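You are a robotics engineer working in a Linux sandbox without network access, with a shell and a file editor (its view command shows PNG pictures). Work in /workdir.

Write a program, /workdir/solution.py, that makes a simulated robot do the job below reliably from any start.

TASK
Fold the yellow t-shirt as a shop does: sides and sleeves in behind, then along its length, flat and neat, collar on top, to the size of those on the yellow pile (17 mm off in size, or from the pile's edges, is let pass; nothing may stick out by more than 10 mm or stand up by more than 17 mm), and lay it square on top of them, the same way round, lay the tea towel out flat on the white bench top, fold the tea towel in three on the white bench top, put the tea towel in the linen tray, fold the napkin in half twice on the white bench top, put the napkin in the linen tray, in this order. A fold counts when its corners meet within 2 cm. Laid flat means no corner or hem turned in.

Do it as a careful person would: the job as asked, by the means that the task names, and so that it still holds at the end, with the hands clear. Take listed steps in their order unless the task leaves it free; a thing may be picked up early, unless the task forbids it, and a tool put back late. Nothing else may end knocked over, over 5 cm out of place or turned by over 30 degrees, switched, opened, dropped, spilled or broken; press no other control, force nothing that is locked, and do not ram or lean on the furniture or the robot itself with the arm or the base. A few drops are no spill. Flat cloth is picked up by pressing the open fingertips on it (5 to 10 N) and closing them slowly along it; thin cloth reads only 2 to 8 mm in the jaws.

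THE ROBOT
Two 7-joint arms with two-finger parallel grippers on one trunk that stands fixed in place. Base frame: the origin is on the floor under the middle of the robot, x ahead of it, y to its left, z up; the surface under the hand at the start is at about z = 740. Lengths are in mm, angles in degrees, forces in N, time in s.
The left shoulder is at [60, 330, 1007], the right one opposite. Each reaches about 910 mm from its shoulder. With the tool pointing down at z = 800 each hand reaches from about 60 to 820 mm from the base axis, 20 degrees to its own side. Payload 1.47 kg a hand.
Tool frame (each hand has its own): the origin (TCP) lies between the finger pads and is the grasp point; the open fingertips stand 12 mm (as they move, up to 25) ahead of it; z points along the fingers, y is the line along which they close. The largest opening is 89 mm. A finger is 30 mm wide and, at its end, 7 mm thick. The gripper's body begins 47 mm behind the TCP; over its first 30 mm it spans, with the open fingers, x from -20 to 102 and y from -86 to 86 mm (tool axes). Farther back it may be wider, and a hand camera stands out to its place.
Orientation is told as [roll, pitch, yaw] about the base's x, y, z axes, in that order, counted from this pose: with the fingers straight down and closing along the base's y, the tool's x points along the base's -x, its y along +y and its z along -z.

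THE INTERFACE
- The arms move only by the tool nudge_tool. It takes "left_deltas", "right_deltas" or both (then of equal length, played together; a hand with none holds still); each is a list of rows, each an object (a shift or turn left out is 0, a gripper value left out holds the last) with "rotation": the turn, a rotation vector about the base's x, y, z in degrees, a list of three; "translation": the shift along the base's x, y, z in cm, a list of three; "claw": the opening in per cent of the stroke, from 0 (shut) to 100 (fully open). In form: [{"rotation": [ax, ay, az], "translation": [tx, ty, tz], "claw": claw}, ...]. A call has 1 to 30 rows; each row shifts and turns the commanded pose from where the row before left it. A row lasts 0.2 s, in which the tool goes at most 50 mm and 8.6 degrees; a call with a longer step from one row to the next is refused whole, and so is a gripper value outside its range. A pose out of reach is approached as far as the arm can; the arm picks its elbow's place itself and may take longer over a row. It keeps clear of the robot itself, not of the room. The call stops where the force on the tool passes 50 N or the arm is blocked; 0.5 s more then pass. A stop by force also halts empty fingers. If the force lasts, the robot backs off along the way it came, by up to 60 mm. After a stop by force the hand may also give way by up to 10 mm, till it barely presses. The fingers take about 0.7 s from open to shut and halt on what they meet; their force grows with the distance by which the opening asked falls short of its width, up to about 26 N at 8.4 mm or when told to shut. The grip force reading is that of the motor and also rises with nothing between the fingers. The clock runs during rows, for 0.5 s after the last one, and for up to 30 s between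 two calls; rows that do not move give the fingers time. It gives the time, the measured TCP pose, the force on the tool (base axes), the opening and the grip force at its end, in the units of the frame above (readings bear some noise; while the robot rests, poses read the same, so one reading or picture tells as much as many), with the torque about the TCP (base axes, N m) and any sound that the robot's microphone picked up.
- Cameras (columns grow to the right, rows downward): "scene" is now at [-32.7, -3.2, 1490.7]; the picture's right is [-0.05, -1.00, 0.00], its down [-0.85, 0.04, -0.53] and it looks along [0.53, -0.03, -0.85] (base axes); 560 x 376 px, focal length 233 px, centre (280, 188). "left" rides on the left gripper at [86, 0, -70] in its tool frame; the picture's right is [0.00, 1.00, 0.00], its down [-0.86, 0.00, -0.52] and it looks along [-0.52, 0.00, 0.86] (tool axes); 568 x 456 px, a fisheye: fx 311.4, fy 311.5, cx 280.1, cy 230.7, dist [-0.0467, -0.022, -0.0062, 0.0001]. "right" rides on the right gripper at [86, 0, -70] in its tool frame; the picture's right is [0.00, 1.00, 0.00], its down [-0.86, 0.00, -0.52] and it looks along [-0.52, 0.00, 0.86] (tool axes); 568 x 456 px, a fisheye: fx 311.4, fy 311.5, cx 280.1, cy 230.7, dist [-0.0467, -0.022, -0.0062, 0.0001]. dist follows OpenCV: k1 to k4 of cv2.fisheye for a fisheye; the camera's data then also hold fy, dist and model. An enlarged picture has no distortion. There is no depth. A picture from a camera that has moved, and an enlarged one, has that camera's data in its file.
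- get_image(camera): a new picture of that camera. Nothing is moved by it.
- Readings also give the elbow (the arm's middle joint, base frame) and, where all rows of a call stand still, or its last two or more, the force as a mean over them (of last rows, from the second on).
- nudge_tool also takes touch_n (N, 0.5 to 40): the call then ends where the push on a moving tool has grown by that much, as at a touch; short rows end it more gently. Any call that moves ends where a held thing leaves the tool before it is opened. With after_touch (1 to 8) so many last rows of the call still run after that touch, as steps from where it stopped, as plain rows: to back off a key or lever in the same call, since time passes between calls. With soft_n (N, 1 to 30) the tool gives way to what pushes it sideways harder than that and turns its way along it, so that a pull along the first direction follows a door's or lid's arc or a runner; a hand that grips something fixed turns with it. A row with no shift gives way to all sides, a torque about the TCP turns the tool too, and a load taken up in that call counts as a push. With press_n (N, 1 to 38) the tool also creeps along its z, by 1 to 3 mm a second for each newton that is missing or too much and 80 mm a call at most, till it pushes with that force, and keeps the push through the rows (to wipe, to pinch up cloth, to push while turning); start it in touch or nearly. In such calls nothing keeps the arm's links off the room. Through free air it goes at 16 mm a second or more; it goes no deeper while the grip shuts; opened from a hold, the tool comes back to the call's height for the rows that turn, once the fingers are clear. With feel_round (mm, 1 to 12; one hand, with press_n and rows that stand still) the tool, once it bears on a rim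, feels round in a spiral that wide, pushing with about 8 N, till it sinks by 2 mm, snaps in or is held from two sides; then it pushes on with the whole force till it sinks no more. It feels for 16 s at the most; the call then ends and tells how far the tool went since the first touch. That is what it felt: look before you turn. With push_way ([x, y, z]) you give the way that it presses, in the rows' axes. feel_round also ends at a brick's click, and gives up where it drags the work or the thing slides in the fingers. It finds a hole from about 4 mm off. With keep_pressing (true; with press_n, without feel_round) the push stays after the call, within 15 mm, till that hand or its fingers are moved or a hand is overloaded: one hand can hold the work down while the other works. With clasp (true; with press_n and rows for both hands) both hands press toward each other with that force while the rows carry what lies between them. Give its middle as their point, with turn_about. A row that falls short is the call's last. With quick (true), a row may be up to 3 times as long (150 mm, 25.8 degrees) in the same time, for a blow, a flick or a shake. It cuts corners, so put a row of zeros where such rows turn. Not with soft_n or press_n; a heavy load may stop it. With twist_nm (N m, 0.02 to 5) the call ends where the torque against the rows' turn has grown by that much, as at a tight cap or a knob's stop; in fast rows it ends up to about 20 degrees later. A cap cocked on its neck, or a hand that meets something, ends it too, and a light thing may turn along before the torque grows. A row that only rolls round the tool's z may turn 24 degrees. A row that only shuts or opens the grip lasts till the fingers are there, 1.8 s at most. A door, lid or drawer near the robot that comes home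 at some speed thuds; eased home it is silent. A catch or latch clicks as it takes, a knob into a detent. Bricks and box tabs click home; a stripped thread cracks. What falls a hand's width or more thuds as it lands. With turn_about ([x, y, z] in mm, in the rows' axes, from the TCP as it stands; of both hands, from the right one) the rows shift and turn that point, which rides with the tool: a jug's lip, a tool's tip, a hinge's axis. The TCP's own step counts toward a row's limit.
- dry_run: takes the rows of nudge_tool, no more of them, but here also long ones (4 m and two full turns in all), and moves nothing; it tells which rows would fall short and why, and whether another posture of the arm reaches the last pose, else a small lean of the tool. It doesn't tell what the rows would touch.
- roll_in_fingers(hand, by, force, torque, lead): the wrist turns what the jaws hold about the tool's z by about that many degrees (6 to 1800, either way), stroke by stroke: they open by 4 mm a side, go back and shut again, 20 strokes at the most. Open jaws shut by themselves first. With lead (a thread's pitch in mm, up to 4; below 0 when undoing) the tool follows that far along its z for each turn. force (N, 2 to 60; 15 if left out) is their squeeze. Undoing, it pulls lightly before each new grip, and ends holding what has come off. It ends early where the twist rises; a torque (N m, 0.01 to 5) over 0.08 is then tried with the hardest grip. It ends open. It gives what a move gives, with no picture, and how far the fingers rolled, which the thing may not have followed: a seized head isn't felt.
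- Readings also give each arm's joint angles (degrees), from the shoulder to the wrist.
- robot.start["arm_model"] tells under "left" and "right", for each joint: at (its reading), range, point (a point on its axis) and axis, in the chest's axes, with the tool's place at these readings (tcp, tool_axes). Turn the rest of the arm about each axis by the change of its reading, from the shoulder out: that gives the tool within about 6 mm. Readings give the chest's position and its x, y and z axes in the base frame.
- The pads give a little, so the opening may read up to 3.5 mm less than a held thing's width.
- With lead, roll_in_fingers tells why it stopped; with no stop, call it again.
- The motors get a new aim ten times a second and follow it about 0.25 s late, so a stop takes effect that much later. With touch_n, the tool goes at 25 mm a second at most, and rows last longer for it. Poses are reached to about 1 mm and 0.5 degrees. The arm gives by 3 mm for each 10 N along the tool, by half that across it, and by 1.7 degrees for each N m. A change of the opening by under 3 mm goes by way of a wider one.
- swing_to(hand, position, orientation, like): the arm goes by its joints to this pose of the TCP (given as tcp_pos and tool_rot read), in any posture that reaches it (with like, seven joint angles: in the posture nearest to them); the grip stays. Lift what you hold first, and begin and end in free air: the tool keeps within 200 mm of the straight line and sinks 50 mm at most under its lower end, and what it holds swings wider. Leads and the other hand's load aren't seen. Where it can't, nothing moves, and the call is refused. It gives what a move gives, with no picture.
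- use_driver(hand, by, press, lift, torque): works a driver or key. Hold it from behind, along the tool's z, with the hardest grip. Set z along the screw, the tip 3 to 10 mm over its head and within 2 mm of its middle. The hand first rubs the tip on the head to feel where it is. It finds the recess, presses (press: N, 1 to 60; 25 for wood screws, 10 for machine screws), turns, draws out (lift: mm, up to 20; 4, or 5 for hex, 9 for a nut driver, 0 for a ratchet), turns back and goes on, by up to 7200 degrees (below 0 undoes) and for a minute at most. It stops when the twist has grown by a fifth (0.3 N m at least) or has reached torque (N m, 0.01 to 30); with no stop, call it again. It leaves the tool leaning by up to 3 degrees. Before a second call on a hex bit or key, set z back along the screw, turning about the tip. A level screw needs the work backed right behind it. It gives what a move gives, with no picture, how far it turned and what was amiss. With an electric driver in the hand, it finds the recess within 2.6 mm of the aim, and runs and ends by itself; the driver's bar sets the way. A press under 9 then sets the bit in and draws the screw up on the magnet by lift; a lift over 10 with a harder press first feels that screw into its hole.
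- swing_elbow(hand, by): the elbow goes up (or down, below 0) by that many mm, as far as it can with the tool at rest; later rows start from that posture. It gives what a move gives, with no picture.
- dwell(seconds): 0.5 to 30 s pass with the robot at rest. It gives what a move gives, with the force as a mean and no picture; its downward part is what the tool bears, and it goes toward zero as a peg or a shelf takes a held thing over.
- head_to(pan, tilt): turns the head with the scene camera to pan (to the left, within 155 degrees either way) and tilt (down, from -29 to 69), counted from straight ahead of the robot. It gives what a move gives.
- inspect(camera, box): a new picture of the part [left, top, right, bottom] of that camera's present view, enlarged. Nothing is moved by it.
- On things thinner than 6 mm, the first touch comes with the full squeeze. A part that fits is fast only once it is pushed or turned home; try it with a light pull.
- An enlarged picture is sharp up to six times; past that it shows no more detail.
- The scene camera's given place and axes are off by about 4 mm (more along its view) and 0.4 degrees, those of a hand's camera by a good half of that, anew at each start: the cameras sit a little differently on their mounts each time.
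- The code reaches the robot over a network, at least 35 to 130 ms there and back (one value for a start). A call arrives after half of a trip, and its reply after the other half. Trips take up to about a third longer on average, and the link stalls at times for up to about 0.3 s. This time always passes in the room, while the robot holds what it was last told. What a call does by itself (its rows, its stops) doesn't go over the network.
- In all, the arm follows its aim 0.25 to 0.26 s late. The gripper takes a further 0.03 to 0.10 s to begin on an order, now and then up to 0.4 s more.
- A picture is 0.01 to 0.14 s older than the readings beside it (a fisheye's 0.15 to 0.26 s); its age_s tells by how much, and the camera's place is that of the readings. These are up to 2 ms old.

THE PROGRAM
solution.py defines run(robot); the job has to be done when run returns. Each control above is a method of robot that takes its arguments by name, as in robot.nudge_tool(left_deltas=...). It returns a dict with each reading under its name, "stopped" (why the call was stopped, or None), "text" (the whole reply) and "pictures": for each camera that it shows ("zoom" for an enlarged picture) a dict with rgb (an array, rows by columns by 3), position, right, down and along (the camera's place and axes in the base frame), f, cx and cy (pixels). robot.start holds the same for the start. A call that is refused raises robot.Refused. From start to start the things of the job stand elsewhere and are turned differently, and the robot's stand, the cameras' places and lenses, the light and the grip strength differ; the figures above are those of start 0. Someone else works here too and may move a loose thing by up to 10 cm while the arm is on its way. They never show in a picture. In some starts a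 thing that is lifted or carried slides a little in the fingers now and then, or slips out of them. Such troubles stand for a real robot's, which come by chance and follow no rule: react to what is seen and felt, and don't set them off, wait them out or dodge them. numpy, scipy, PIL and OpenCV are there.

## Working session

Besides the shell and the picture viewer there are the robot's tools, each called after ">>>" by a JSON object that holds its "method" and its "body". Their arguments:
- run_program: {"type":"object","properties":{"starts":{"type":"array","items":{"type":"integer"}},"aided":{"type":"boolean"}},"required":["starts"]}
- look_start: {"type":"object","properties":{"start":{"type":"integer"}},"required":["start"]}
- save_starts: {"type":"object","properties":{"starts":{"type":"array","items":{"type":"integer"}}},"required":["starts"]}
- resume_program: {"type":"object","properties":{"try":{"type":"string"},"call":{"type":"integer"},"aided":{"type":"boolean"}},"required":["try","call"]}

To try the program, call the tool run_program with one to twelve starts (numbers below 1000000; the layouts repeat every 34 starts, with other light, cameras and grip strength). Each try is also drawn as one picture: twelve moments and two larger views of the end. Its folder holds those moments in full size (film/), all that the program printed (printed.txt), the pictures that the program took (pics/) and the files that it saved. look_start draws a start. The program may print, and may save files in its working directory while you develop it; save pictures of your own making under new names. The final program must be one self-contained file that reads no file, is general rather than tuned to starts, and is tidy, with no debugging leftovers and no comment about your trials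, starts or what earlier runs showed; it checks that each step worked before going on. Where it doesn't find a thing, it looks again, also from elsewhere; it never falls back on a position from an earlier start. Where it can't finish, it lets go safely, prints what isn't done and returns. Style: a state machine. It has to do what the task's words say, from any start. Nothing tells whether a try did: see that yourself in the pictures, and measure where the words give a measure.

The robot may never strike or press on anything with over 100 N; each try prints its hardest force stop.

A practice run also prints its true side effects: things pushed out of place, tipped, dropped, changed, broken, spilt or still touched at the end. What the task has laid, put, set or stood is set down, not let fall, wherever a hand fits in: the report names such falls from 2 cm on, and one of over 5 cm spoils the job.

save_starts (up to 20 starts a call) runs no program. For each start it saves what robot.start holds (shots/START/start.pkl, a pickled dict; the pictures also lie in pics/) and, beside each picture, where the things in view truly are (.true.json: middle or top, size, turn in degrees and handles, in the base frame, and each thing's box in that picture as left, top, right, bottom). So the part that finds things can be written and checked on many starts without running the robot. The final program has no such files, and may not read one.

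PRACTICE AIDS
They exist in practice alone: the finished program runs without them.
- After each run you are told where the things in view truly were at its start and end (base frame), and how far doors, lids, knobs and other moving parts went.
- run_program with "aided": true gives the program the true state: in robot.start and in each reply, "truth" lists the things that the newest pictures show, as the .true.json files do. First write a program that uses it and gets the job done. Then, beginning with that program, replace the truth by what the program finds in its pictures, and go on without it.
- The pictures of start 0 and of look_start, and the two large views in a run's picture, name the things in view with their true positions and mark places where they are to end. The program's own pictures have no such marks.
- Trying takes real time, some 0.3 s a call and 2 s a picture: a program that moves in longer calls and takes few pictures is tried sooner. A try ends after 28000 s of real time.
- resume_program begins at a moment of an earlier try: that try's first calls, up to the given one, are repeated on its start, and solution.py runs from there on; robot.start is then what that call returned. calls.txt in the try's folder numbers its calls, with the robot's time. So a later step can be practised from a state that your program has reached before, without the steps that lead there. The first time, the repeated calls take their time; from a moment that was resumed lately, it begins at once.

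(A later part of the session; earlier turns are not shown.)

>>> {"method": "run_program", "body": {"starts": [0,2,7,9,10,12,18,23,28,29,31,32], "aided": true}}

```text
start 0: the program ran to its end; ended at 157 s after 71 calls; force stops 0; side effects: ew napkin is still touched; picture: runs/017_start0/film.png
truly, at the start (base frame, mm): yellow t-shirt middle [456.0, 120.0, 742.0], its own corners (two of the hem, then the upper outer ends) [[225.0, 287.0, 742.0], [225.0, -46.0, 742.0], [571.0, -132.0, 743.0], [571.0, 372.0, 743.0]], the middle of its top edge [659.0, 120.0, 742.0], 100% lying open; tea towel middle [357.0, 483.0, 758.0], its own corners [[300.0, 550.0, 741.0], [388.0, 618.0, 752.0], [407.0, 367.0, 741.0], [280.0, 355.0, 741.0]], 28% lying open; white bench top top [565.0, 120.0, 740.0], turned 90.0 degrees; tray top [602.0, 702.0, 745.0], turned -95.0 degrees; napkin middle [387.0, -344.0, 740.0], its own corners [[219.0, -254.0, 740.0], [298.0, -513.0, 740.0], [555.0, -432.0, 740.0], [478.0, -177.0, 740.0]], 100% lying open; linen tray middle [602.0, 702.0, 755.0], turned -95.0 degrees; folded yellow t-shirt middle [632.0, -317.0, 771.0], turned -88.0 degrees; folded yellow t-shirt middle [637.0, -310.0, 750.0], turned -91.0 degrees
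truly, at the end (base frame, mm): yellow t-shirt middle [758.0, 92.0, 778.0], its own corners (two of the hem, then the upper outer ends) [[698.0, 102.0, 741.0], [677.0, 66.0, 751.0], [840.0, 42.0, 741.0], [780.0, 79.0, 741.0]], the middle of its top edge [790.0, 173.0, 741.0], 18% lying open; tea towel middle [357.0, 483.0, 758.0], its own corners [[300.0, 550.0, 741.0], [388.0, 618.0, 752.0], [407.0, 367.0, 741.0], [280.0, 355.0, 741.0]], 28% lying open; white bench top top [565.0, 120.0, 740.0], turned 90.0 degrees; tray top [602.0, 702.0, 745.0], turned -95.0 degrees; napkin middle [433.0, -47.0, 746.0], its own corners [[335.0, -136.0, 744.0], [395.0, -84.0, 747.0], [534.0, -65.0, 741.0], [494.0, -73.0, 760.0]], 27% lying open; folded yellow t-shirt middle [638.0, -309.0, 750.0], turned -91.0 degrees; folded yellow t-shirt middle [633.0, -316.0, 771.0], turned -89.0 degrees

start 2: the program ran to its end; ended at 111 s after 45 calls; force stops 0; side effects: none; picture: runs/017_start2/film.png
truly, at the start (base frame, mm): yellow t-shirt middle [456.0, 70.0, 742.0], its own corners (two of the hem, then the upper outer ends) [[224.0, 237.0, 742.0], [225.0, -96.0, 742.0], [571.0, -182.0, 743.0], [571.0, 323.0, 743.0]], the middle of its top edge [659.0, 70.0, 742.0], 100% lying open; tea towel middle [357.0, 433.0, 758.0], its own corners [[300.0, 500.0, 741.0], [387.0, 568.0, 752.0], [407.0, 317.0, 741.0], [280.0, 305.0, 741.0]], 28% lying open; white bench top top [565.0, 70.0, 740.0], turned 90.0 degrees; tray top [704.0, 574.0, 745.0], turned -97.0 degrees; napkin middle [363.0, -372.0, 740.0], its own corners [[196.0, -280.0, 740.0], [271.0, -539.0, 740.0], [530.0, -464.0, 740.0], [455.0, -205.0, 740.0]], 100% lying open; linen tray middle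 [704.0, 574.0, 755.0], turned -97.0 degrees; folded yellow t-shirt middle [754.0, -271.0, 771.0], turned -101.0 degrees; folded yellow t-shirt middle [761.0, -266.0, 750.0], turned -104.0 degrees
truly, at the end (base frame, mm): yellow t-shirt middle [827.0, 53.0, 766.0], its own corners (two of the hem, then the upper outer ends) [[710.0, 70.0, 743.0], [698.0, 19.0, 742.0], [848.0, -8.0, 741.0], [829.0, 76.0, 742.0]], the middle of its top edge [880.0, 4.0, 765.0], 21% lying open; tea towel middle [357.0, 433.0, 758.0], its own corners [[300.0, 500.0, 741.0], [387.0, 568.0, 752.0], [407.0, 317.0, 741.0], [280.0, 305.0, 741.0]], 28% lying open; white bench top top [565.0, 70.0, 740.0], turned 90.0 degrees; tray top [704.0, 574.0, 745.0], turned -97.0 degrees; napkin middle [439.0, -49.0, 740.0], its own corners [[305.0, 14.0, 740.0], [323.0, -128.0, 740.0], [569.0, -113.0, 740.0], [558.0, 31.0, 740.0]], 49% lying open; folded yellow t-shirt middle [754.0, -271.0, 771.0], turned -101.0 degrees; folded yellow t-shirt middle [761.0, -266.0, 750.0], turned -104.0 degrees

start 7: the program ran to its end; ended at 141 s after 64 calls; force stops 0; side effects: none; picture: runs/017_start7/film.png
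truly, at the start (base frame, mm): yellow t-shirt middle [456.0, 70.0, 742.0], its own corners (two of the hem, then the upper outer ends) [[225.0, 237.0, 742.0], [225.0, -96.0, 742.0], [571.0, -182.0, 743.0], [571.0, 322.0, 743.0]], the middle of its top edge [659.0, 70.0, 742.0], 100% lying open; tea towel middle [357.0, 433.0, 758.0], its own corners [[300.0, 500.0, 741.0], [388.0, 568.0, 752.0], [407.0, 317.0, 741.0], [280.0, 305.0, 741.0]], 28% lying open; white bench top top [565.0, 70.0, 740.0], turned 90.0 degrees; tray top [726.0, 598.0, 745.0], turned 84.0 degrees; napkin middle [359.0, -361.0, 740.0], its own corners [[248.0, -206.0, 740.0], [204.0, -472.0, 740.0], [470.0, -516.0, 740.0], [514.0, -250.0, 740.0]], 100% lying open
truly, at the end (base frame, mm): yellow t-shirt middle [834.0, 45.0, 772.0], its own corners (two of the hem, then the upper outer ends) [[718.0, 96.0, 744.0], [707.0, 51.0, 742.0], [859.0, -17.0, 741.0], [834.0, 82.0, 741.0]], the middle of its top edge [867.0, 115.0, 751.0], 20% lying open; tea towel middle [357.0, 433.0, 758.0], its own corners [[300.0, 500.0, 741.0], [388.0, 568.0, 752.0], [407.0, 317.0, 741.0], [280.0, 305.0, 741.0]], 28% lying open; white bench top top [565.0, 70.0, 740.0], turned 90.0 degrees; tray top [726.0, 598.0, 745.0], turned 84.0 degrees; napkin middle [450.0, 55.0, 748.0], its own corners [[533.0, 55.0, 748.0], [445.0, 20.0, 740.0], [491.0, -13.0, 752.0], [491.0, -7.0, 749.0]], 17% lying open; folded yellow t-shirt middle [639.0, -356.0, 771.0], turned -81.0 degrees; folded yellow t-shirt middle [644.0, -349.0, 750.0], turned -84.0 degrees; linen tray middle [726.0, 598.0, 755.0], turned 84.0 degrees

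start 9: the program ran to its end; ended at 108 s after 45 calls; force stops 0; side effects: none; picture: runs/017_start9/film.png
truly, at the start (base frame, mm): yellow t-shirt middle [456.0, 70.0, 742.0], its own corners (two of the hem, then the upper outer ends) [[224.0, 237.0, 742.0], [225.0, -96.0, 742.0], [571.0, -182.0, 743.0], [571.0, 323.0, 743.0]], the middle of its top edge [659.0, 70.0, 742.0], 100% lying open; tea towel middle [357.0, 433.0, 758.0], its own corners [[300.0, 500.0, 741.0], [387.0, 568.0, 752.0], [407.0, 317.0, 741.0], [280.0, 305.0, 741.0]], 28% lying open; white bench top top [565.0, 70.0, 740.0], turned 90.0 degrees; tray top [742.0, 691.0, 745.0], turned 101.0 degrees; napkin middle [345.0, -375.0, 740.0], its own corners [[186.0, -269.0, 740.0], [239.0, -534.0, 740.0], [504.0, -481.0, 740.0], [451.0, -216.0, 740.0]], 100% lying open
truly, at the end (base frame, mm): yellow t-shirt middle [833.0, 46.0, 776.0], its own corners (two of the hem, then the upper outer ends) [[719.0, 93.0, 743.0], [707.0, 29.0, 742.0], [815.0, 8.0, 741.0], [813.0, 121.0, 741.0]], the middle of its top edge [860.0, -11.0, 755.0], 20% lying open; tea towel middle [357.0, 433.0, 758.0], its own corners [[300.0, 500.0, 741.0], [387.0, 568.0, 752.0], [407.0, 317.0, 741.0], [280.0, 305.0, 741.0]], 28% lying open; white bench top top [565.0, 70.0, 740.0], turned 90.0 degrees; napkin middle [439.0, -45.0, 740.0], its own corners [[305.0, 15.0, 740.0], [313.0, -117.0, 740.0], [572.0, -106.0, 740.0], [563.0, 30.0, 740.0]], 47% lying open; folded yellow t-shirt middle [767.0, -292.0, 771.0], turned -113.0 degrees; folded yellow t-shirt middle [774.0, -289.0, 750.0], turned -116.0 degrees

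start 10: the program ran to its end; ended at 119 s after 45 calls; force stops 0; side effects: none; picture: runs/017_start10/film.png
truly, at the start (base frame, mm): yellow t-shirt middle [456.0, 70.0, 742.0], its own corners (two of the hem, then the upper outer ends) [[224.0, 237.0, 742.0], [225.0, -96.0, 742.0], [571.0, -182.0, 743.0], [571.0, 323.0, 743.0]], the middle of its top edge [659.0, 70.0, 742.0], 100% lying open; tea towel middle [357.0, 433.0, 758.0], its own corners [[300.0, 500.0, 741.0], [387.0, 568.0, 752.0], [407.0, 317.0, 741.0], [280.0, 305.0, 741.0]], 28% lying open; white bench top top [565.0, 70.0, 740.0], turned 90.0 degrees; tray top [679.0, 525.0, 745.0], turned -21.0 degrees; napkin middle [334.0, -362.0, 740.0], its own corners [[187.0, -241.0, 740.0], [213.0, -509.0, 740.0], [482.0, -483.0, 740.0], [455.0, -214.0, 740.0]], 100% lying open; linen tray middle [679.0, 525.0, 755.0], turned -21.0 degrees
truly, at the end (base frame, mm): yellow t-shirt middle [827.0, 44.0, 767.0], its own corners (two of the hem, then the upper outer ends) [[716.0, 92.0, 744.0], [707.0, 48.0, 742.0], [843.0, 25.0, 741.0], [876.0, 116.0, 741.0]], the middle of its top edge [928.0, 39.0, 764.0], 19% lying open; tea towel middle [357.0, 433.0, 758.0], its own corners [[300.0, 500.0, 741.0], [387.0, 568.0, 752.0], [407.0, 317.0, 741.0], [280.0, 305.0, 741.0]], 28% lying open; white bench top top [565.0, 70.0, 740.0], turned 90.0 degrees; tray top [679.0, 525.0, 745.0], turned -21.0 degrees; napkin middle [438.0, -49.0, 740.0], its own corners [[314.0, 17.0, 741.0], [342.0, -142.0, 740.0], [565.0, -114.0, 740.0], [533.0, 47.0, 740.0]], 48% lying open; folded yellow t-shirt middle [713.0, -306.0, 750.0], turned -82.0 degrees; folded yellow t-shirt middle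 [709.0, -313.0, 771.0], turned -80.0 degrees

start 12: the program ran to its end; ended at 129 s after 60 calls; force stops 0; side effects: none; picture: runs/017_start12/film.png
truly, at the start (base frame, mm): yellow t-shirt middle [456.0, 70.0, 742.0], its own corners (two of the hem, then the upper outer ends) [[224.0, 237.0, 742.0], [225.0, -96.0, 742.0], [571.0, -182.0, 743.0], [571.0, 323.0, 743.0]], the middle of its top edge [659.0, 70.0, 742.0], 100% lying open; tea towel middle [357.0, 433.0, 758.0], its own corners [[300.0, 500.0, 741.0], [387.0, 568.0, 752.0], [407.0, 317.0, 741.0], [280.0, 305.0, 741.0]], 28% lying open; white bench top top [565.0, 70.0, 740.0], turned 90.0 degrees; tray top [727.0, 635.0, 745.0], turned -5.0 degrees; napkin middle [365.0, -383.0, 740.0], its own corners [[220.0, -259.0, 740.0], [241.0, -528.0, 740.0], [510.0, -507.0, 740.0], [489.0, -238.0, 740.0]], 100% lying open; folded yellow t-shirt middle [730.0, -322.0, 771.0], turned -56.0 degrees; linen tray middle [727.0, 635.0, 755.0], turned -5.0 degrees; folded yellow t-shirt middle [731.0, -314.0, 750.0], turned -59.0 degrees
truly, at the end (base frame, mm): yellow t-shirt middle [840.0, 41.0, 773.0], its own corners (two of the hem, then the upper outer ends) [[707.0, 69.0, 742.0], [703.0, 27.0, 742.0], [850.0, 5.0, 741.0], [844.0, 86.0, 741.0]], the middle of its top edge [874.0, -17.0, 760.0], 20% lying open; tea towel middle [357.0, 433.0, 758.0], its own corners [[300.0, 500.0, 741.0], [387.0, 568.0, 752.0], [407.0, 317.0, 741.0], [280.0, 305.0, 741.0]], 28% lying open; white bench top top [565.0, 70.0, 740.0], turned 90.0 degrees; tray top [727.0, 635.0, 745.0], turned -5.0 degrees; napkin middle [459.0, 70.0, 749.0], its own corners [[513.0, 17.0, 740.0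], [503.0, 15.0, 740.0], [527.0, 18.0, 740.0], [533.0, 47.0, 740.0]], 20% lying open; linen tray middle [727.0, 635.0, 755.0], turned -5.0 degrees; folded yellow t-shirt middle [730.0, -322.0, 771.0], turned -56.0 degrees; folded yellow t-shirt middle [731.0, -314.0, 750.0], turned -59.0 degrees

start 18: the program ran to its end; ended at 112 s after 45 calls; force stops 0; side effects: none; picture: runs/017_start18/film.png
truly, at the start (base frame, mm): yellow t-shirt middle [456.0, 70.0, 742.0], its own corners (two of the hem, then the upper outer ends) [[224.0, 237.0, 742.0], [225.0, -96.0, 742.0], [571.0, -182.0, 743.0], [571.0, 323.0, 743.0]], the middle of its top edge [659.0, 70.0, 742.0], 100% lying open; tea towel middle [357.0, 433.0, 758.0], its own corners [[300.0, 500.0, 741.0], [387.0, 568.0, 752.0], [407.0, 317.0, 741.0], [280.0, 305.0, 741.0]], 28% lying open; white bench top top [565.0, 70.0, 740.0], turned 90.0 degrees; tray top [827.0, 401.0, 745.0], turned 88.0 degrees; napkin middle [399.0, -359.0, 740.0], its own corners [[246.0, -245.0, 740.0], [285.0, -512.0, 740.0], [552.0, -473.0, 740.0], [513.0, -206.0, 740.0]], 100% lying open
truly, at the end (base frame, mm): yellow t-shirt middle [838.0, 41.0, 775.0], its own corners (two of the hem, then the upper outer ends) [[701.0, 71.0, 744.0], [696.0, 19.0, 742.0], [846.0, 14.0, 741.0], [834.0, 89.0, 741.0]], the middle of its top edge [872.0, -19.0, 762.0], 19% lying open; tea towel middle [357.0, 433.0, 758.0], its own corners [[300.0, 500.0, 741.0], [387.0, 568.0, 752.0], [407.0, 317.0, 741.0], [280.0, 305.0, 741.0]], 28% lying open; white bench top top [565.0, 70.0, 740.0], turned 90.0 degrees; tray top [827.0, 401.0, 745.0], turned 88.0 degrees; napkin middle [438.0, -25.0, 740.0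], its own corners [[320.0, 57.0, 740.0], [315.0, -61.0, 740.0], [552.0, -108.0, 740.0], [554.0, 27.0, 740.0]], 45% lying open; folded yellow t-shirt middle [767.0, -300.0, 771.0], turned -115.0 degrees; folded yellow t-shirt middle [775.0, -297.0, 750.0], turned -117.0 degrees

start 23: the program ran to its end; ended at 106 s after 45 calls; force stops 0; side effects: ew napkin is still touched; picture: runs/017_start23/film.png
truly, at the start (base frame, mm): yellow t-shirt middle [456.0, 70.0, 742.0], its own corners (two of the hem, then the upper outer ends) [[225.0, 237.0, 742.0], [225.0, -96.0, 742.0], [571.0, -182.0, 743.0], [571.0, 322.0, 743.0]], the middle of its top edge [659.0, 70.0, 742.0], 100% lying open; tea towel middle [357.0, 433.0, 758.0], its own corners [[300.0, 500.0, 741.0], [388.0, 568.0, 752.0], [407.0, 317.0, 741.0], [280.0, 305.0, 741.0]], 28% lying open; white bench top top [565.0, 70.0, 740.0], turned 90.0 degrees; tray top [743.0, 610.0, 745.0], turned -86.0 degrees; napkin middle [367.0, -362.0, 740.0], its own corners [[225.0, -234.0, 740.0], [239.0, -504.0, 740.0], [509.0, -490.0, 740.0], [495.0, -220.0, 740.0]], 100% lying open
truly, at the end (base frame, mm): yellow t-shirt middle [831.0, 51.0, 770.0], its own corners (two of the hem, then the upper outer ends) [[690.0, 42.0, 742.0], [682.0, -6.0, 742.0], [872.0, -13.0, 741.0], [816.0, 67.0, 741.0]], the middle of its top edge [843.0, 88.0, 756.0], 22% lying open; tea towel middle [357.0, 433.0, 758.0], its own corners [[300.0, 500.0, 741.0], [388.0, 568.0, 752.0], [407.0, 317.0, 741.0], [280.0, 305.0, 741.0]], 28% lying open; white bench top top [565.0, 70.0, 740.0], turned 90.0 degrees; napkin middle [437.0, -47.0, 741.0], its own corners [[309.0, 21.0, 740.0], [318.0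, -113.0, 740.0], [565.0, -146.0, 740.0], [539.0, 60.0, 740.0]], 58% lying open; folded yellow t-shirt middle [733.0, -270.0, 771.0], turned -97.0 degrees; folded yellow t-shirt middle [739.0, -265.0, 750.0], turned -100.0 degrees

start 28: the program ran to its end; ended at 175 s after 80 calls; force stops 0; side effects: none; picture: runs/017_start28/film.png
truly, at the start (base frame, mm): yellow t-shirt middle [456.0, 70.0, 742.0], its own corners (two of the hem, then the upper outer ends) [[224.0, 237.0, 742.0], [225.0, -96.0, 742.0], [571.0, -182.0, 743.0], [571.0, 323.0, 743.0]], the middle of its top edge [659.0, 70.0, 742.0], 100% lying open; tea towel middle [357.0, 433.0, 758.0], its own corners [[300.0, 500.0, 741.0], [387.0, 568.0, 752.0], [407.0, 317.0, 741.0], [280.0, 305.0, 741.0]], 28% lying open; white bench top top [565.0, 70.0, 740.0], turned 90.0 degrees; tray top [731.0, 579.0, 745.0], turned -32.0 degrees; napkin middle [370.0, -380.0, 740.0], its own corners [[279.0, -212.0, 740.0], [202.0, -471.0, 740.0], [461.0, -548.0, 740.0], [538.0, -289.0, 740.0]], 100% lying open; linen tray middle [731.0, 579.0, 755.0], turned -32.0 degrees
truly, at the end (base frame, mm): yellow t-shirt middle [833.0, 48.0, 773.0], its own corners (two of the hem, then the upper outer ends) [[703.0, 79.0, 743.0], [687.0, 20.0, 742.0], [852.0, -12.0, 741.0], [825.0, 67.0, 741.0]], the middle of its top edge [847.0, 94.0, 750.0], 20% lying open; tea towel middle [357.0, 433.0, 758.0], its own corners [[300.0, 500.0, 741.0], [387.0, 568.0, 752.0], [407.0, 317.0, 741.0], [280.0, 305.0, 741.0]], 28% lying open; white bench top top [565.0, 70.0, 740.0], turned 90.0 degrees; tray top [731.0, 579.0, 745.0], turned -32.0 degrees; napkin middle [458.0, 74.0, 750.0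], its own corners [[527.0, 60.0, 753.0], [499.0, 20.0, 740.0], [516.0, 7.0, 743.0], [525.0, 64.0, 766.0]], 19% lying open; linen tray middle [731.0, 579.0, 755.0], turned -32.0 degrees

start 29: the program ran to its end; ended at 107 s after 45 calls; force stops 0; side effects: none; picture: runs/017_start29/film.png
truly, at the start (base frame, mm): yellow t-shirt middle [456.0, 70.0, 742.0], its own corners (two of the hem, then the upper outer ends) [[225.0, 237.0, 742.0], [225.0, -96.0, 742.0], [571.0, -182.0, 743.0], [571.0, 322.0, 743.0]], the middle of its top edge [659.0, 70.0, 742.0], 100% lying open; tea towel middle [357.0, 433.0, 758.0], its own corners [[300.0, 500.0, 741.0], [388.0, 568.0, 752.0], [407.0, 317.0, 741.0], [280.0, 305.0, 741.0]], 28% lying open; white bench top top [565.0, 70.0, 740.0], turned 90.0 degrees; tray top [774.0, 616.0, 745.0], turned -75.0 degrees; napkin middle [385.0, -369.0, 740.0], its own corners [[231.0, -256.0, 740.0], [272.0, -523.0, 740.0], [539.0, -482.0, 740.0], [498.0, -215.0, 740.0]], 100% lying open; folded yellow t-shirt middle [653.0, -318.0, 771.0], turned -84.0 degrees; folded yellow t-shirt middle [658.0, -311.0, 750.0], turned -87.0 degrees; linen tray middle [774.0, 616.0, 755.0], turned -75.0 degrees
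truly, at the end (base frame, mm): yellow t-shirt middle [838.0, 38.0, 776.0], its own corners (two of the hem, then the upper outer ends) [[717.0, 99.0, 743.0], [706.0, 52.0, 742.0], [864.0, -19.0, 741.0], [834.0, 80.0, 741.0]], the middle of its top edge [852.0, 89.0, 758.0], 20% lying open; tea towel middle [357.0, 433.0, 758.0], its own corners [[300.0, 500.0, 741.0], [388.0, 568.0, 752.0], [407.0, 317.0, 741.0], [280.0, 305.0, 741.0]], 28% lying open; white bench top top [565.0, 70.0, 740.0], turned 90.0 degrees; napkin middle [438.0, -46.0, 740.0], its own corners [[310.0, 14.0, 740.0], [324.0, -113.0, 740.0], [560.0, -108.0, 740.0], [555.0, 11.0, 740.0]], 41% lying open; folded yellow t-shirt middle [658.0, -311.0, 750.0], turned -87.0 degrees; folded yellow t-shirt middle [653.0, -318.0, 771.0], turned -84.0 degrees

start 31: the program ran to its end; ended at 114 s after 45 calls; force stops 0; side effects: none; picture: runs/017_start31/film.png
truly, at the start (base frame, mm): yellow t-shirt middle [556.0, 70.0, 742.0], its own corners (two of the hem, then the upper outer ends) [[324.0, 237.0, 742.0], [325.0, -96.0, 742.0], [671.0, -182.0, 743.0], [671.0, 323.0, 743.0]], the middle of its top edge [759.0, 70.0, 742.0], 100% lying open; tea towel middle [457.0, 433.0, 758.0], its own corners [[400.0, 500.0, 741.0], [487.0, 568.0, 752.0], [507.0, 317.0, 741.0], [380.0, 305.0, 741.0]], 28% lying open; white bench top top [665.0, 70.0, 740.0], turned 90.0 degrees; tray top [713.0, 528.0, 745.0], turned -99.0 degrees; napkin middle [474.0, -366.0, 740.0], its own corners [[374.0, -203.0, 740.0], [311.0, -466.0, 740.0], [574.0, -529.0, 740.0], [637.0, -266.0, 740.0]], 100% lying open; linen tray middle [713.0, 528.0, 755.0], turned -99.0 degrees
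truly, at the end (base frame, mm): yellow t-shirt middle [834.0, 33.0, 769.0], its own corners (two of the hem, then the upper outer ends) [[710.0, 91.0, 742.0], [707.0, 18.0, 742.0], [838.0, -1.0, 741.0], [863.0, 116.0, 741.0]], the middle of its top edge [870.0, -12.0, 744.0], 22% lying open; tea towel middle [457.0, 433.0, 758.0], its own corners [[400.0, 500.0, 741.0], [487.0, 568.0, 752.0], [507.0, 317.0, 741.0], [380.0, 305.0, 741.0]], 28% lying open; white bench top top [665.0, 70.0, 740.0], turned 90.0 degrees; tray top [713.0, 528.0, 745.0], turned -99.0 degrees; napkin middle [442.0, -36.0, 740.0], its own corners [[313.0, 37.0, 740.0], [322.0, -116.0, 740.0], [571.0, -118.0, 740.0], [557.0, 46.0, 740.0]], 52% lying open; folded yellow t-shirt middle [881.0, -226.0, 771.0], turned -86.0 degrees; folded yellow t-shirt middle [886.0, -219.0, 750.0], turned -89.0 degrees

start 32: the program ran to its end; ended at 145 s after 71 calls; force stops 0; side effects: none; picture: runs/017_start32/film.png
truly, at the start (base frame, mm): yellow t-shirt middle [506.0, 70.0, 742.0], its own corners (two of the hem, then the upper outer ends) [[275.0, 237.0, 742.0], [275.0, -96.0, 742.0], [621.0, -182.0, 743.0], [621.0, 322.0, 743.0]], the middle of its top edge [709.0, 70.0, 742.0], 100% lying open; tea towel middle [407.0, 433.0, 758.0], its own corners [[350.0, 500.0, 741.0], [438.0, 568.0, 752.0], [457.0, 317.0, 741.0], [330.0, 305.0, 741.0]], 28% lying open; white bench top top [615.0, 70.0, 740.0], turned 90.0 degrees; tray top [766.0, 603.0, 745.0], turned 135.0 degrees; napkin middle [422.0, -372.0, 740.0], its own corners [[322.0, -210.0, 740.0], [260.0, -472.0, 740.0], [522.0, -534.0, 740.0], [584.0, -272.0, 740.0]], 100% lying open
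truly, at the end (base frame, mm): yellow t-shirt middle [828.0, 42.0, 768.0], its own corners (two of the hem, then the upper outer ends) [[721.0, 92.0, 744.0], [701.0, 46.0, 742.0], [866.0, -24.0, 742.0], [844.0, 100.0, 741.0]], the middle of its top edge [853.0, 103.0, 755.0], 22% lying open; tea towel middle [407.0, 433.0, 758.0], its own corners [[350.0, 500.0, 741.0], [438.0, 568.0, 752.0], [457.0, 317.0, 741.0], [330.0, 305.0, 741.0]], 28% lying open; white bench top top [615.0, 70.0, 740.0], turned 90.0 degrees; tray top [766.0, 603.0, 745.0], turned 135.0 degrees; napkin middle [440.0, 54.0, 746.0], its own corners [[492.0, -2.0, 745.0], [425.0, 19.0, 740.0], [503.0, -5.0, 754.0], [484.0, 1.0, 746.0]], 16% lying open; folded yellow t-shirt middle [721.0, -355.0, 771.0], turned -82.0 degrees; folded yellow t-shirt middle [726.0, -348.0, 750.0], turned -85.0 degrees; linen tray middle [766.0, 603.0, 755.0], turned 135.0 degrees
```

>>> {"method": "run_program", "body": {"starts": [1,3,4,5,6,8,11,13,14,15,17,20], "aided": true}}

```text
start 1: the program ran to its end; ended at 180 s after 83 calls; force stops 0; side effects: none; picture: runs/018_start1/film.png
truly, at the start (base frame, mm): yellow t-shirt middle [456.0, -30.0, 742.0], its own corners (two of the hem, then the upper outer ends) [[225.0, 137.0, 742.0], [225.0, -196.0, 742.0], [571.0, -282.0, 743.0], [571.0, 223.0, 743.0]], the middle of its top edge [659.0, -30.0, 742.0], 100% lying open; tea towel middle [357.0, 333.0, 758.0], its own corners [[300.0, 400.0, 741.0], [387.0, 468.0, 752.0], [407.0, 217.0, 741.0], [280.0, 205.0, 741.0]], 28% lying open; white bench top top [565.0, -30.0, 740.0], turned 90.0 degrees; tray top [652.0, 369.0, 745.0], turned -4.0 degrees; napkin middle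 [384.0, -475.0, 740.0], its own corners [[239.0, -351.0, 740.0], [260.0, -620.0, 740.0], [529.0, -599.0, 740.0], [508.0, -330.0, 740.0]], 100% lying open; linen tray middle [652.0, 369.0, 755.0], turned -4.0 degrees
truly, at the end (base frame, mm): yellow t-shirt middle [833.0, -68.0, 769.0], its own corners (two of the hem, then the upper outer ends) [[703.0, -10.0, 742.0], [687.0, -58.0, 742.0], [860.0, -121.0, 741.0], [830.0, -65.0, 741.0]], the middle of its top edge [896.0, 27.0, 749.0], 20% lying open; tea towel middle [641.0, 361.0, 752.0], its own corners [[535.0, 440.0, 746.0], [694.0, 428.0, 746.0], [741.0, 276.0, 749.0], [496.0, 329.0, 754.0]], 29% lying open; white bench top top [565.0, -30.0, 740.0], turned 90.0 degrees; tray top [652.0, 369.0, 745.0], turned -4.0 degrees; napkin middle [384.0, -475.0, 740.0], its own corners [[239.0, -351.0, 740.0], [260.0, -620.0, 740.0], [529.0, -599.0, 740.0], [508.0, -330.0, 740.0]], 100% lying open; linen tray middle [652.0, 369.0, 755.0], turned -4.0 degrees; folded yellow t-shirt middle [772.0, -317.0, 771.0], turned -68.0 degrees

start 3: the program ran to its end; ended at 231 s after 102 calls; force stops 0; side effects: none; picture: runs/018_start3/film.png
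truly, at the start (base frame, mm): yellow t-shirt middle [456.0, 20.0, 742.0], its own corners (two of the hem, then the upper outer ends) [[224.0, 187.0, 742.0], [225.0, -146.0, 742.0], [571.0, -232.0, 743.0], [571.0, 273.0, 743.0]], the middle of its top edge [659.0, 20.0, 742.0], 100% lying open; tea towel middle [357.0, 383.0, 758.0], its own corners [[300.0, 450.0, 741.0], [387.0, 518.0, 752.0], [407.0, 267.0, 741.0], [280.0, 255.0, 741.0]], 28% lying open; white bench top top [565.0, 20.0, 740.0], turned 90.0 degrees; tray top [746.0, 478.0, 745.0], turned 84.0 degrees; napkin middle [367.0, -411.0, 740.0], its own corners [[239.0, -269.0, 740.0], [226.0, -539.0, 740.0], [495.0, -552.0, 740.0], [509.0, -283.0, 740.0]], 100% lying open; folded yellow t-shirt middle [645.0, -354.0, 771.0], turned -90.0 degrees; folded yellow t-shirt middle [651.0, -348.0, 750.0], turned -93.0 degrees
truly, at the end (base frame, mm): yellow t-shirt middle [852.0, -14.0, 770.0], its own corners (two of the hem, then the upper outer ends) [[705.0, -2.0, 742.0], [711.0, -51.0, 742.0], [859.0, -61.0, 741.0], [827.0, 29.0, 741.0]], the middle of its top edge [873.0, 44.0, 758.0], 19% lying open; tea towel middle [758.0, 444.0, 764.0], its own corners [[759.0, 394.0, 746.0], [782.0, 492.0, 774.0], [817.0, 493.0, 751.0], [796.0, 316.0, 746.0]], 23% lying open; white bench top top [565.0, 20.0, 740.0], turned 90.0 degrees; tray top [746.0, 478.0, 745.0], turned 84.0 degrees; napkin middle [367.0, -411.0, 740.0], its own corners [[239.0, -269.0, 740.0], [226.0, -539.0, 740.0], [495.0, -552.0, 740.0], [509.0, -283.0, 740.0]], 100% lying open; folded yellow t-shirt middle [645.0, -354.0, 771.0], turned -90.0 degrees; folded yellow t-shirt middle [651.0, -348.0, 750.0], turned -93.0 degrees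; linen tray middle [746.0, 478.0, 755.0], turned 84.0 degrees

start 4: the program ran to its end; ended at 179 s after 78 calls; force stops 0; side effects: none; picture: runs/018_start4/film.png
truly, at the start (base frame, mm): yellow t-shirt middle [506.0, -30.0, 742.0], its own corners (two of the hem, then the upper outer ends) [[275.0, 137.0, 742.0], [275.0, -196.0, 742.0], [621.0, -282.0, 743.0], [621.0, 223.0, 743.0]], the middle of its top edge [709.0, -30.0, 742.0], 100% lying open; tea towel middle [407.0, 333.0, 758.0], its own corners [[350.0, 400.0, 741.0], [437.0, 468.0, 752.0], [457.0, 217.0, 741.0], [330.0, 205.0, 741.0]], 28% lying open; white bench top top [615.0, -30.0, 740.0], turned 90.0 degrees; tray top [683.0, 450.0, 745.0], turned -74.0 degrees; napkin middle [413.0, -451.0, 740.0], its own corners [[283.0, -311.0, 740.0], [273.0, -581.0, 740.0], [543.0, -591.0, 740.0], [553.0, -321.0, 740.0]], 100% lying open; folded yellow t-shirt middle [828.0, -337.0, 771.0], turned -99.0 degrees; folded yellow t-shirt middle [834.0, -332.0, 750.0], turned -101.0 degrees
truly, at the end (base frame, mm): yellow t-shirt middle [849.0, -63.0, 767.0], its own corners (two of the hem, then the upper outer ends) [[713.0, 0.0, 743.0], [693.0, -50.0, 742.0], [853.0, -127.0, 741.0], [844.0, 1.0, 741.0]], the middle of its top edge [880.0, 8.0, 761.0], 22% lying open; tea towel middle [636.0, 494.0, 760.0], its own corners [[586.0, 349.0, 760.0], [557.0, 612.0, 741.0], [682.0, 338.0, 746.0], [649.0, 516.0, 748.0]], 32% lying open; white bench top top [615.0, -30.0, 740.0], turned 90.0 degrees; tray top [683.0, 450.0, 745.0], turned -74.0 degrees; napkin middle [413.0, -451.0, 740.0], its own corners [[283.0, -311.0, 740.0], [273.0, -581.0, 740.0], [543.0,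 -591.0, 740.0], [553.0, -321.0, 740.0]], 100% lying open; linen tray middle [683.0, 450.0, 755.0], turned -74.0 degrees

start 5: the program ran to its end; ended at 238 s after 102 calls; force stops 0; side effects: none; picture: runs/018_start5/film.png
truly, at the start (base frame, mm): yellow t-shirt middle [456.0, 20.0, 742.0], its own corners (two of the hem, then the upper outer ends) [[224.0, 187.0, 742.0], [225.0, -146.0, 742.0], [571.0, -232.0, 743.0], [571.0, 273.0, 743.0]], the middle of its top edge [659.0, 20.0, 742.0], 100% lying open; tea towel middle [357.0, 383.0, 758.0], its own corners [[300.0, 450.0, 741.0], [387.0, 518.0, 752.0], [407.0, 267.0, 741.0], [280.0, 255.0, 741.0]], 28% lying open; white bench top top [565.0, 20.0, 740.0], turned 90.0 degrees; tray top [640.0, 499.0, 745.0], turned 96.0 degrees; napkin middle [375.0, -413.0, 740.0], its own corners [[243.0, -275.0, 740.0], [238.0, -545.0, 740.0], [508.0, -550.0, 740.0], [513.0, -280.0, 740.0]], 100% lying open; linen tray middle [640.0, 499.0, 755.0], turned 96.0 degrees; folded yellow t-shirt middle [794.0, -233.0, 771.0], turned -95.0 degrees
truly, at the end (base frame, mm): yellow t-shirt middle [855.0, -24.0, 772.0], its own corners (two of the hem, then the upper outer ends) [[702.0, -10.0, 742.0], [708.0, -50.0, 742.0], [842.0, -56.0, 741.0], [849.0, 46.0, 741.0]], the middle of its top edge [889.0, 31.0, 757.0], 20% lying open; tea towel middle [635.0, 475.0, 754.0], its own corners [[578.0, 327.0, 748.0], [544.0, 489.0, 746.0], [706.0, 529.0, 747.0], [705.0, 373.0, 756.0]], 27% lying open; white bench top top [565.0, 20.0, 740.0], turned 90.0 degrees; tray top [640.0, 499.0, 745.0], turned 96.0 degrees; napkin middle [375.0, -413.0, 740.0], its own corners [[243.0, -275.0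, 740.0], [238.0, -545.0, 740.0], [508.0, -550.0, 740.0], [513.0, -280.0, 740.0]], 100% lying open; linen tray middle [640.0, 499.0, 755.0], turned 96.0 degrees

start 6: the program ran to its end; ended at 204 s after 83 calls; force stops 0; side effects: none; picture: runs/018_start6/film.png
truly, at the start (base frame, mm): yellow t-shirt middle [506.0, -30.0, 742.0], its own corners (two of the hem, then the upper outer ends) [[275.0, 137.0, 742.0], [275.0, -196.0, 742.0], [621.0, -282.0, 743.0], [621.0, 223.0, 743.0]], the middle of its top edge [709.0, -30.0, 742.0], 100% lying open; tea towel middle [407.0, 333.0, 758.0], its own corners [[350.0, 400.0, 741.0], [437.0, 468.0, 752.0], [457.0, 217.0, 741.0], [330.0, 205.0, 741.0]], 28% lying open; white bench top top [615.0, -30.0, 740.0], turned 90.0 degrees; tray top [765.0, 442.0, 745.0], turned 61.0 degrees; napkin middle [425.0, -462.0, 740.0], its own corners [[277.0, -341.0, 740.0], [305.0, -610.0, 740.0], [573.0, -582.0, 740.0], [546.0, -314.0, 740.0]], 100% lying open
truly, at the end (base frame, mm): yellow t-shirt middle [844.0, -70.0, 763.0], its own corners (two of the hem, then the upper outer ends) [[702.0, -11.0, 743.0], [699.0, -98.0, 742.0], [870.0, -118.0, 741.0], [818.0, -10.0, 741.0]], the middle of its top edge [863.0, 1.0, 757.0], 24% lying open; tea towel middle [677.0, 341.0, 758.0], its own corners [[694.0, 166.0, 741.0], [525.0, 358.0, 741.0], [819.0, 392.0, 746.0], [770.0, 340.0, 746.0]], 47% lying open; white bench top top [615.0, -30.0, 740.0], turned 90.0 degrees; tray top [765.0, 442.0, 745.0], turned 61.0 degrees; napkin middle [425.0, -462.0, 740.0], its own corners [[277.0, -341.0, 740.0], [305.0, -610.0, 740.0], [573.0, -582.0, 740.0], [546.0, -314.0, 740.0]], 100% lying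 open; linen tray middle [765.0, 442.0, 755.0], turned 61.0 degrees; folded yellow t-shirt middle [811.0, -400.0, 771.0], turned -82.0 degrees

start 8: the program ran to its end; ended at 242 s after 102 calls; force stops 0; side effects: none; picture: runs/018_start8/film.png
truly, at the start (base frame, mm): yellow t-shirt middle [456.0, 20.0, 742.0], its own corners (two of the hem, then the upper outer ends) [[225.0, 187.0, 742.0], [225.0, -146.0, 742.0], [571.0, -232.0, 743.0], [571.0, 272.0, 743.0]], the middle of its top edge [659.0, 20.0, 742.0], 100% lying open; tea towel middle [357.0, 383.0, 758.0], its own corners [[300.0, 450.0, 741.0], [388.0, 518.0, 752.0], [407.0, 267.0, 741.0], [280.0, 255.0, 741.0]], 28% lying open; white bench top top [565.0, 20.0, 740.0], turned 90.0 degrees; tray top [697.0, 553.0, 745.0], turned 104.0 degrees; napkin middle [368.0, -408.0, 740.0], its own corners [[250.0, -258.0, 740.0], [218.0, -526.0, 740.0], [486.0, -558.0, 740.0], [518.0, -290.0, 740.0]], 100% lying open; folded yellow t-shirt middle [650.0, -355.0, 771.0], turned -87.0 degrees; folded yellow t-shirt middle [656.0, -348.0, 750.0], turned -89.0 degrees
truly, at the end (base frame, mm): yellow t-shirt middle [851.0, -20.0, 771.0], its own corners (two of the hem, then the upper outer ends) [[705.0, -13.0, 742.0], [714.0, -93.0, 742.0], [853.0, -67.0, 741.0], [827.0, 13.0, 741.0]], the middle of its top edge [855.0, 37.0, 759.0], 22% lying open; tea towel middle [681.0, 459.0, 756.0], its own corners [[741.0, 236.0, 747.0], [543.0, 436.0, 742.0], [679.0, 628.0, 746.0], [821.0, 462.0, 749.0]], 50% lying open; white bench top top [565.0, 20.0, 740.0], turned 90.0 degrees; tray top [697.0, 553.0, 745.0], turned 104.0 degrees; napkin middle [368.0, -408.0, 740.0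], its own corners [[250.0, -258.0, 740.0], [218.0, -526.0, 740.0], [486.0, -558.0, 740.0], [518.0, -290.0, 740.0]], 100% lying open; folded yellow t-shirt middle [650.0, -355.0, 771.0], turned -87.0 degrees; linen tray middle [697.0, 553.0, 755.0], turned 104.0 degrees; folded yellow t-shirt middle [656.0, -348.0, 750.0], turned -89.0 degrees

start 11: the program ran to its end; ended at 168 s after 73 calls; force stops 0; side effects: none; picture: runs/018_start11/film.png
truly, at the start (base frame, mm): yellow t-shirt middle [456.0, -30.0, 742.0], its own corners (two of the hem, then the upper outer ends) [[225.0, 137.0, 742.0], [225.0, -196.0, 742.0], [571.0, -282.0, 743.0], [571.0, 222.0, 743.0]], the middle of its top edge [659.0, -30.0, 742.0], 100% lying open; tea towel middle [357.0, 333.0, 758.0], its own corners [[300.0, 400.0, 741.0], [388.0, 468.0, 752.0], [407.0, 217.0, 741.0], [280.0, 205.0, 741.0]], 28% lying open; white bench top top [565.0, -30.0, 740.0], turned 90.0 degrees; tray top [565.0, 643.0, 745.0], turned -8.0 degrees; napkin middle [386.0, -473.0, 740.0], its own corners [[256.0, -333.0, 740.0], [246.0, -603.0, 740.0], [516.0, -613.0, 740.0], [526.0, -343.0, 740.0]], 100% lying open
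truly, at the end (base frame, mm): yellow t-shirt middle [850.0, -61.0, 768.0], its own corners (two of the hem, then the upper outer ends) [[702.0, -24.0, 742.0], [688.0, -67.0, 742.0], [875.0, -124.0, 741.0], [817.0, 2.0, 741.0]], the middle of its top edge [913.0, 11.0, 751.0], 22% lying open; tea towel middle [469.0, 606.0, 759.0], its own corners [[451.0, 419.0, 754.0], [286.0, 621.0, 741.0], [576.0, 567.0, 746.0], [465.0, 574.0, 769.0]], 38% lying open; white bench top top [565.0, -30.0, 740.0], turned 90.0 degrees; tray top [565.0, 643.0, 745.0], turned -8.0 degrees; napkin middle [386.0, -473.0, 740.0], its own corners [[256.0, -333.0, 740.0], [246.0, -603.0, 740.0], [516.0, -613.0, 740.0], [526.0, -343.0, 740.0]], 100% lying open; linen tray middle [565.0, 643.0, 755.0], turned -8.0 degrees; folded yellow t-shirt middle [692.0, -431.0, 771.0], turned -92.0 degrees; folded yellow t-shirt middle [698.0, -425.0, 750.0], turned -95.0 degrees

start 13: the program ran to its end; ended at 242 s after 112 calls; force stops 0; side effects: none; picture: runs/018_start13/film.png
truly, at the start (base frame, mm): yellow t-shirt middle [506.0, -30.0, 742.0], its own corners (two of the hem, then the upper outer ends) [[275.0, 137.0, 742.0], [275.0, -196.0, 742.0], [621.0, -282.0, 743.0], [621.0, 222.0, 743.0]], the middle of its top edge [709.0, -30.0, 742.0], 100% lying open; tea towel middle [407.0, 333.0, 758.0], its own corners [[350.0, 400.0, 741.0], [438.0, 468.0, 752.0], [457.0, 217.0, 741.0], [330.0, 205.0, 741.0]], 28% lying open; white bench top top [615.0, -30.0, 740.0], turned 90.0 degrees; tray top [708.0, 449.0, 745.0], turned -87.0 degrees; napkin middle [435.0, -479.0, 740.0], its own corners [[286.0, -359.0, 740.0], [315.0, -628.0, 740.0], [584.0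, -599.0, 740.0], [555.0, -330.0, 740.0]], 100% lying open
truly, at the end (base frame, mm): yellow t-shirt middle [851.0, -71.0, 767.0], its own corners (two of the hem, then the upper outer ends) [[709.0, -31.0, 742.0], [704.0, -83.0, 742.0], [840.0, -115.0, 741.0], [838.0, -42.0, 741.0]], the middle of its top edge [884.0, -5.0, 751.0], 21% lying open; tea towel middle [679.0, 318.0, 756.0], its own corners [[683.0, 76.0, 747.0], [506.0, 310.0, 742.0], [762.0, 560.0, 746.0], [774.0, 281.0, 772.0]], 51% lying open; white bench top top [615.0, -30.0, 740.0], turned 90.0 degrees; tray top [708.0, 449.0, 745.0], turned -87.0 degrees; napkin middle [435.0, -479.0, 740.0], its own corners [[286.0, -359.0, 740.0], [315.0, -628.0, 740.0], [584.0, -599.0, 740.0], [555.0, -330.0, 740.0]], 100% lying open; folded yellow t-shirt middle [685.0, -450.0, 771.0], turned -93.0 degrees; folded yellow t-shirt middle [691.0, -444.0, 750.0], turned -95.0 degrees; linen tray middle [708.0, 449.0, 755.0], turned -87.0 degrees

start 14: the program ran to its end; ended at 183 s after 84 calls; force stops 0; side effects: none; picture: runs/018_start14/film.png
truly, at the start (base frame, mm): yellow t-shirt middle [506.0, -30.0, 742.0], its own corners (two of the hem, then the upper outer ends) [[275.0, 137.0, 742.0], [275.0, -196.0, 742.0], [621.0, -282.0, 743.0], [621.0, 222.0, 743.0]], the middle of its top edge [709.0, -30.0, 742.0], 100% lying open; tea towel middle [407.0, 333.0, 758.0], its own corners [[350.0, 400.0, 741.0], [438.0, 468.0, 752.0], [457.0, 217.0, 741.0], [330.0, 205.0, 741.0]], 28% lying open; white bench top top [615.0, -30.0, 740.0], turned 90.0 degrees; tray top [725.0, 579.0, 745.0], turned -38.0 degrees; napkin middle [396.0, -478.0, 740.0], its own corners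 [[242.0, -366.0, 740.0], [284.0, -632.0, 740.0], [550.0, -590.0, 740.0], [508.0, -324.0, 740.0]], 100% lying open
truly, at the end (base frame, mm): yellow t-shirt middle [850.0, -57.0, 767.0], its own corners (two of the hem, then the upper outer ends) [[694.0, -22.0, 744.0], [689.0, -70.0, 742.0], [848.0, -56.0, 741.0], [888.0, 5.0, 741.0]], the middle of its top edge [945.0, -80.0, 742.0], 20% lying open; tea towel middle [632.0, 600.0, 762.0], its own corners [[573.0, 453.0, 741.0], [460.0, 619.0, 741.0], [632.0, 573.0, 757.0], [591.0, 608.0, 752.0]], 30% lying open; white bench top top [615.0, -30.0, 740.0], turned 90.0 degrees; tray top [725.0, 579.0, 745.0], turned -38.0 degrees; napkin middle [396.0, -478.0, 740.0], its own corners [[242.0, -366.0, 740.0], [284.0, -632.0, 740.0], [550.0, -590.0, 740.0], [508.0, -324.0, 740.0]], 100% lying open; linen tray middle [725.0, 579.0, 755.0], turned -38.0 degrees; folded yellow t-shirt middle [764.0, -403.0, 771.0], turned -76.0 degrees; folded yellow t-shirt middle [768.0, -396.0, 750.0], turned -79.0 degrees

start 15: the program ran to its end; ended at 179 s after 83 calls; force stops 0; side effects: none; picture: runs/018_start15/film.png
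truly, at the start (base frame, mm): yellow t-shirt middle [456.0, 20.0, 742.0], its own corners (two of the hem, then the upper outer ends) [[225.0, 187.0, 742.0], [225.0, -146.0, 742.0], [571.0, -232.0, 743.0], [571.0, 272.0, 743.0]], the middle of its top edge [659.0, 20.0, 742.0], 100% lying open; tea towel middle [357.0, 383.0, 758.0], its own corners [[300.0, 450.0, 741.0], [388.0, 518.0, 752.0], [407.0, 267.0, 741.0], [280.0, 255.0, 741.0]], 28% lying open; white bench top top [565.0, 20.0, 740.0], turned 90.0 degrees; tray top [649.0, 594.0, 745.0], turned -178.0 degrees; napkin middle [399.0, -421.0, 740.0], its own corners [[250.0, -301.0, 740.0], [279.0, -570.0, 740.0], [548.0, -541.0, 740.0], [519.0, -272.0, 740.0]], 100% lying open; linen tray middle [649.0, 594.0, 755.0], turned -178.0 degrees
truly, at the end (base frame, mm): yellow t-shirt middle [848.0, -9.0, 771.0], its own corners (two of the hem, then the upper outer ends) [[705.0, 34.0, 742.0], [701.0, -15.0, 742.0], [839.0, -41.0, 741.0], [848.0, 51.0, 741.0]], the middle of its top edge [877.0, -55.0, 754.0], 20% lying open; tea towel middle [614.0, 580.0, 761.0], its own corners [[471.0, 470.0, 789.0], [548.0, 503.0, 770.0], [738.0, 531.0, 746.0], [516.0, 578.0, 782.0]], 34% lying open; white bench top top [565.0, 20.0, 740.0], turned 90.0 degrees; tray top [649.0, 594.0, 745.0], turned -178.0 degrees; napkin middle [399.0, -421.0, 740.0], its own corners [[250.0, -301.0, 740.0], [279.0, -570.0, 740.0], [548.0, -541.0, 740.0], [519.0, -272.0, 740.0]], 100% lying open; linen tray middle [649.0, 594.0, 755.0], turned -178.0 degrees; folded yellow t-shirt middle [772.0, -306.0, 771.0], turned -62.0 degrees

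start 17: the program ran to its end; ended at 223 s after 102 calls; force stops 0; side effects: none; picture: runs/018_start17/film.png
truly, at the start (base frame, mm): yellow t-shirt middle [456.0, 20.0, 742.0], its own corners (two of the hem, then the upper outer ends) [[225.0, 187.0, 742.0], [225.0, -146.0, 742.0], [571.0, -232.0, 743.0], [571.0, 272.0, 743.0]], the middle of its top edge [659.0, 20.0, 742.0], 100% lying open; tea towel middle [357.0, 383.0, 758.0], its own corners [[300.0, 450.0, 741.0], [388.0, 518.0, 752.0], [407.0, 267.0, 741.0], [280.0, 255.0, 741.0]], 28% lying open; white bench top top [565.0, 20.0, 740.0], turned 90.0 degrees; tray top [673.0, 612.0, 745.0], turned -136.0 degrees; napkin middle [384.0, -412.0, 740.0], its own corners [[242.0, -284.0, 740.0], [256.0, -554.0, 740.0], [526.0, -540.0, 740.0], [512.0, -270.0, 740.0]], 100% lying open; linen tray middle [673.0, 612.0, 755.0], turned -136.0 degrees
truly, at the end (base frame, mm): yellow t-shirt middle [856.0, -21.0, 772.0], its own corners (two of the hem, then the upper outer ends) [[721.0, -10.0, 742.0], [717.0, -51.0, 742.0], [848.0, -58.0, 744.0], [836.0, 26.0, 741.0]], the middle of its top edge [880.0, 46.0, 755.0], 19% lying open; tea towel middle [603.0, 546.0, 757.0], its own corners [[549.0, 333.0, 747.0], [436.0, 595.0, 741.0], [790.0, 589.0, 746.0], [609.0, 456.0, 773.0]], 50% lying open; white bench top top [565.0, 20.0, 740.0], turned 90.0 degrees; tray top [673.0, 612.0, 745.0], turned -136.0 degrees; napkin middle [384.0, -412.0, 740.0], its own corners [[242.0, -284.0, 740.0], [256.0, -554.0, 740.0], [526.0, -540.0, 740.0], [512.0, -270.0, 740.0]], 100% lying open; linen tray middle [673.0, 612.0, 755.0], turned -136.0 degrees; folded yellow t-shirt middle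 [755.0, -325.0, 771.0], turned -59.0 degrees; folded yellow t-shirt middle [756.0, -316.0, 750.0], turned -61.0 degrees

start 20: the program ran to its end; ended at 180 s after 83 calls; force stops 0; side effects: none; picture: runs/018_start20/film.png
truly, at the start (base frame, mm): yellow t-shirt middle [506.0, 20.0, 742.0], its own corners (two of the hem, then the upper outer ends) [[274.0, 187.0, 742.0], [275.0, -146.0, 742.0], [621.0, -232.0, 743.0], [621.0, 273.0, 743.0]], the middle of its top edge [709.0, 20.0, 742.0], 100% lying open; tea towel middle [407.0, 383.0, 758.0], its own corners [[350.0, 450.0, 741.0], [437.0, 518.0, 752.0], [457.0, 267.0, 741.0], [330.0, 255.0, 741.0]], 28% lying open; white bench top top [615.0, 20.0, 740.0], turned 90.0 degrees; tray top [659.0, 493.0, 745.0], turned 97.0 degrees; napkin middle [456.0, -398.0, 740.0], its own corners [[331.0, -254.0, 740.0], [312.0, -523.0, 740.0], [581.0, -542.0, 740.0], [600.0, -273.0, 740.0]], 100% lying open
truly, at the end (base frame, mm): yellow t-shirt middle [843.0, -17.0, 768.0], its own corners (two of the hem, then the upper outer ends) [[698.0, 43.0, 743.0], [678.0, -26.0, 742.0], [866.0, -74.0, 741.0], [823.0, 32.0, 741.0]], the middle of its top edge [868.0, 42.0, 758.0], 24% lying open; tea towel middle [645.0, 380.0, 757.0], its own corners [[733.0, 233.0, 741.0], [485.0, 314.0, 748.0], [679.0, 501.0, 746.0], [738.0, 349.0, 754.0]], 43% lying open; white bench top top [615.0, 20.0, 740.0], turned 90.0 degrees; tray top [659.0, 493.0, 745.0], turned 97.0 degrees; napkin middle [456.0, -398.0, 740.0], its own corners [[331.0, -254.0, 740.0], [312.0, -523.0, 740.0], [581.0, -542.0, 740.0], [600.0, -273.0, 740.0]], 100% lying open; linen tray middle [659.0, 493.0, 755.0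], turned 97.0 degrees; folded yellow t-shirt middle [806.0, -363.0, 771.0], turned -111.0 degrees
```

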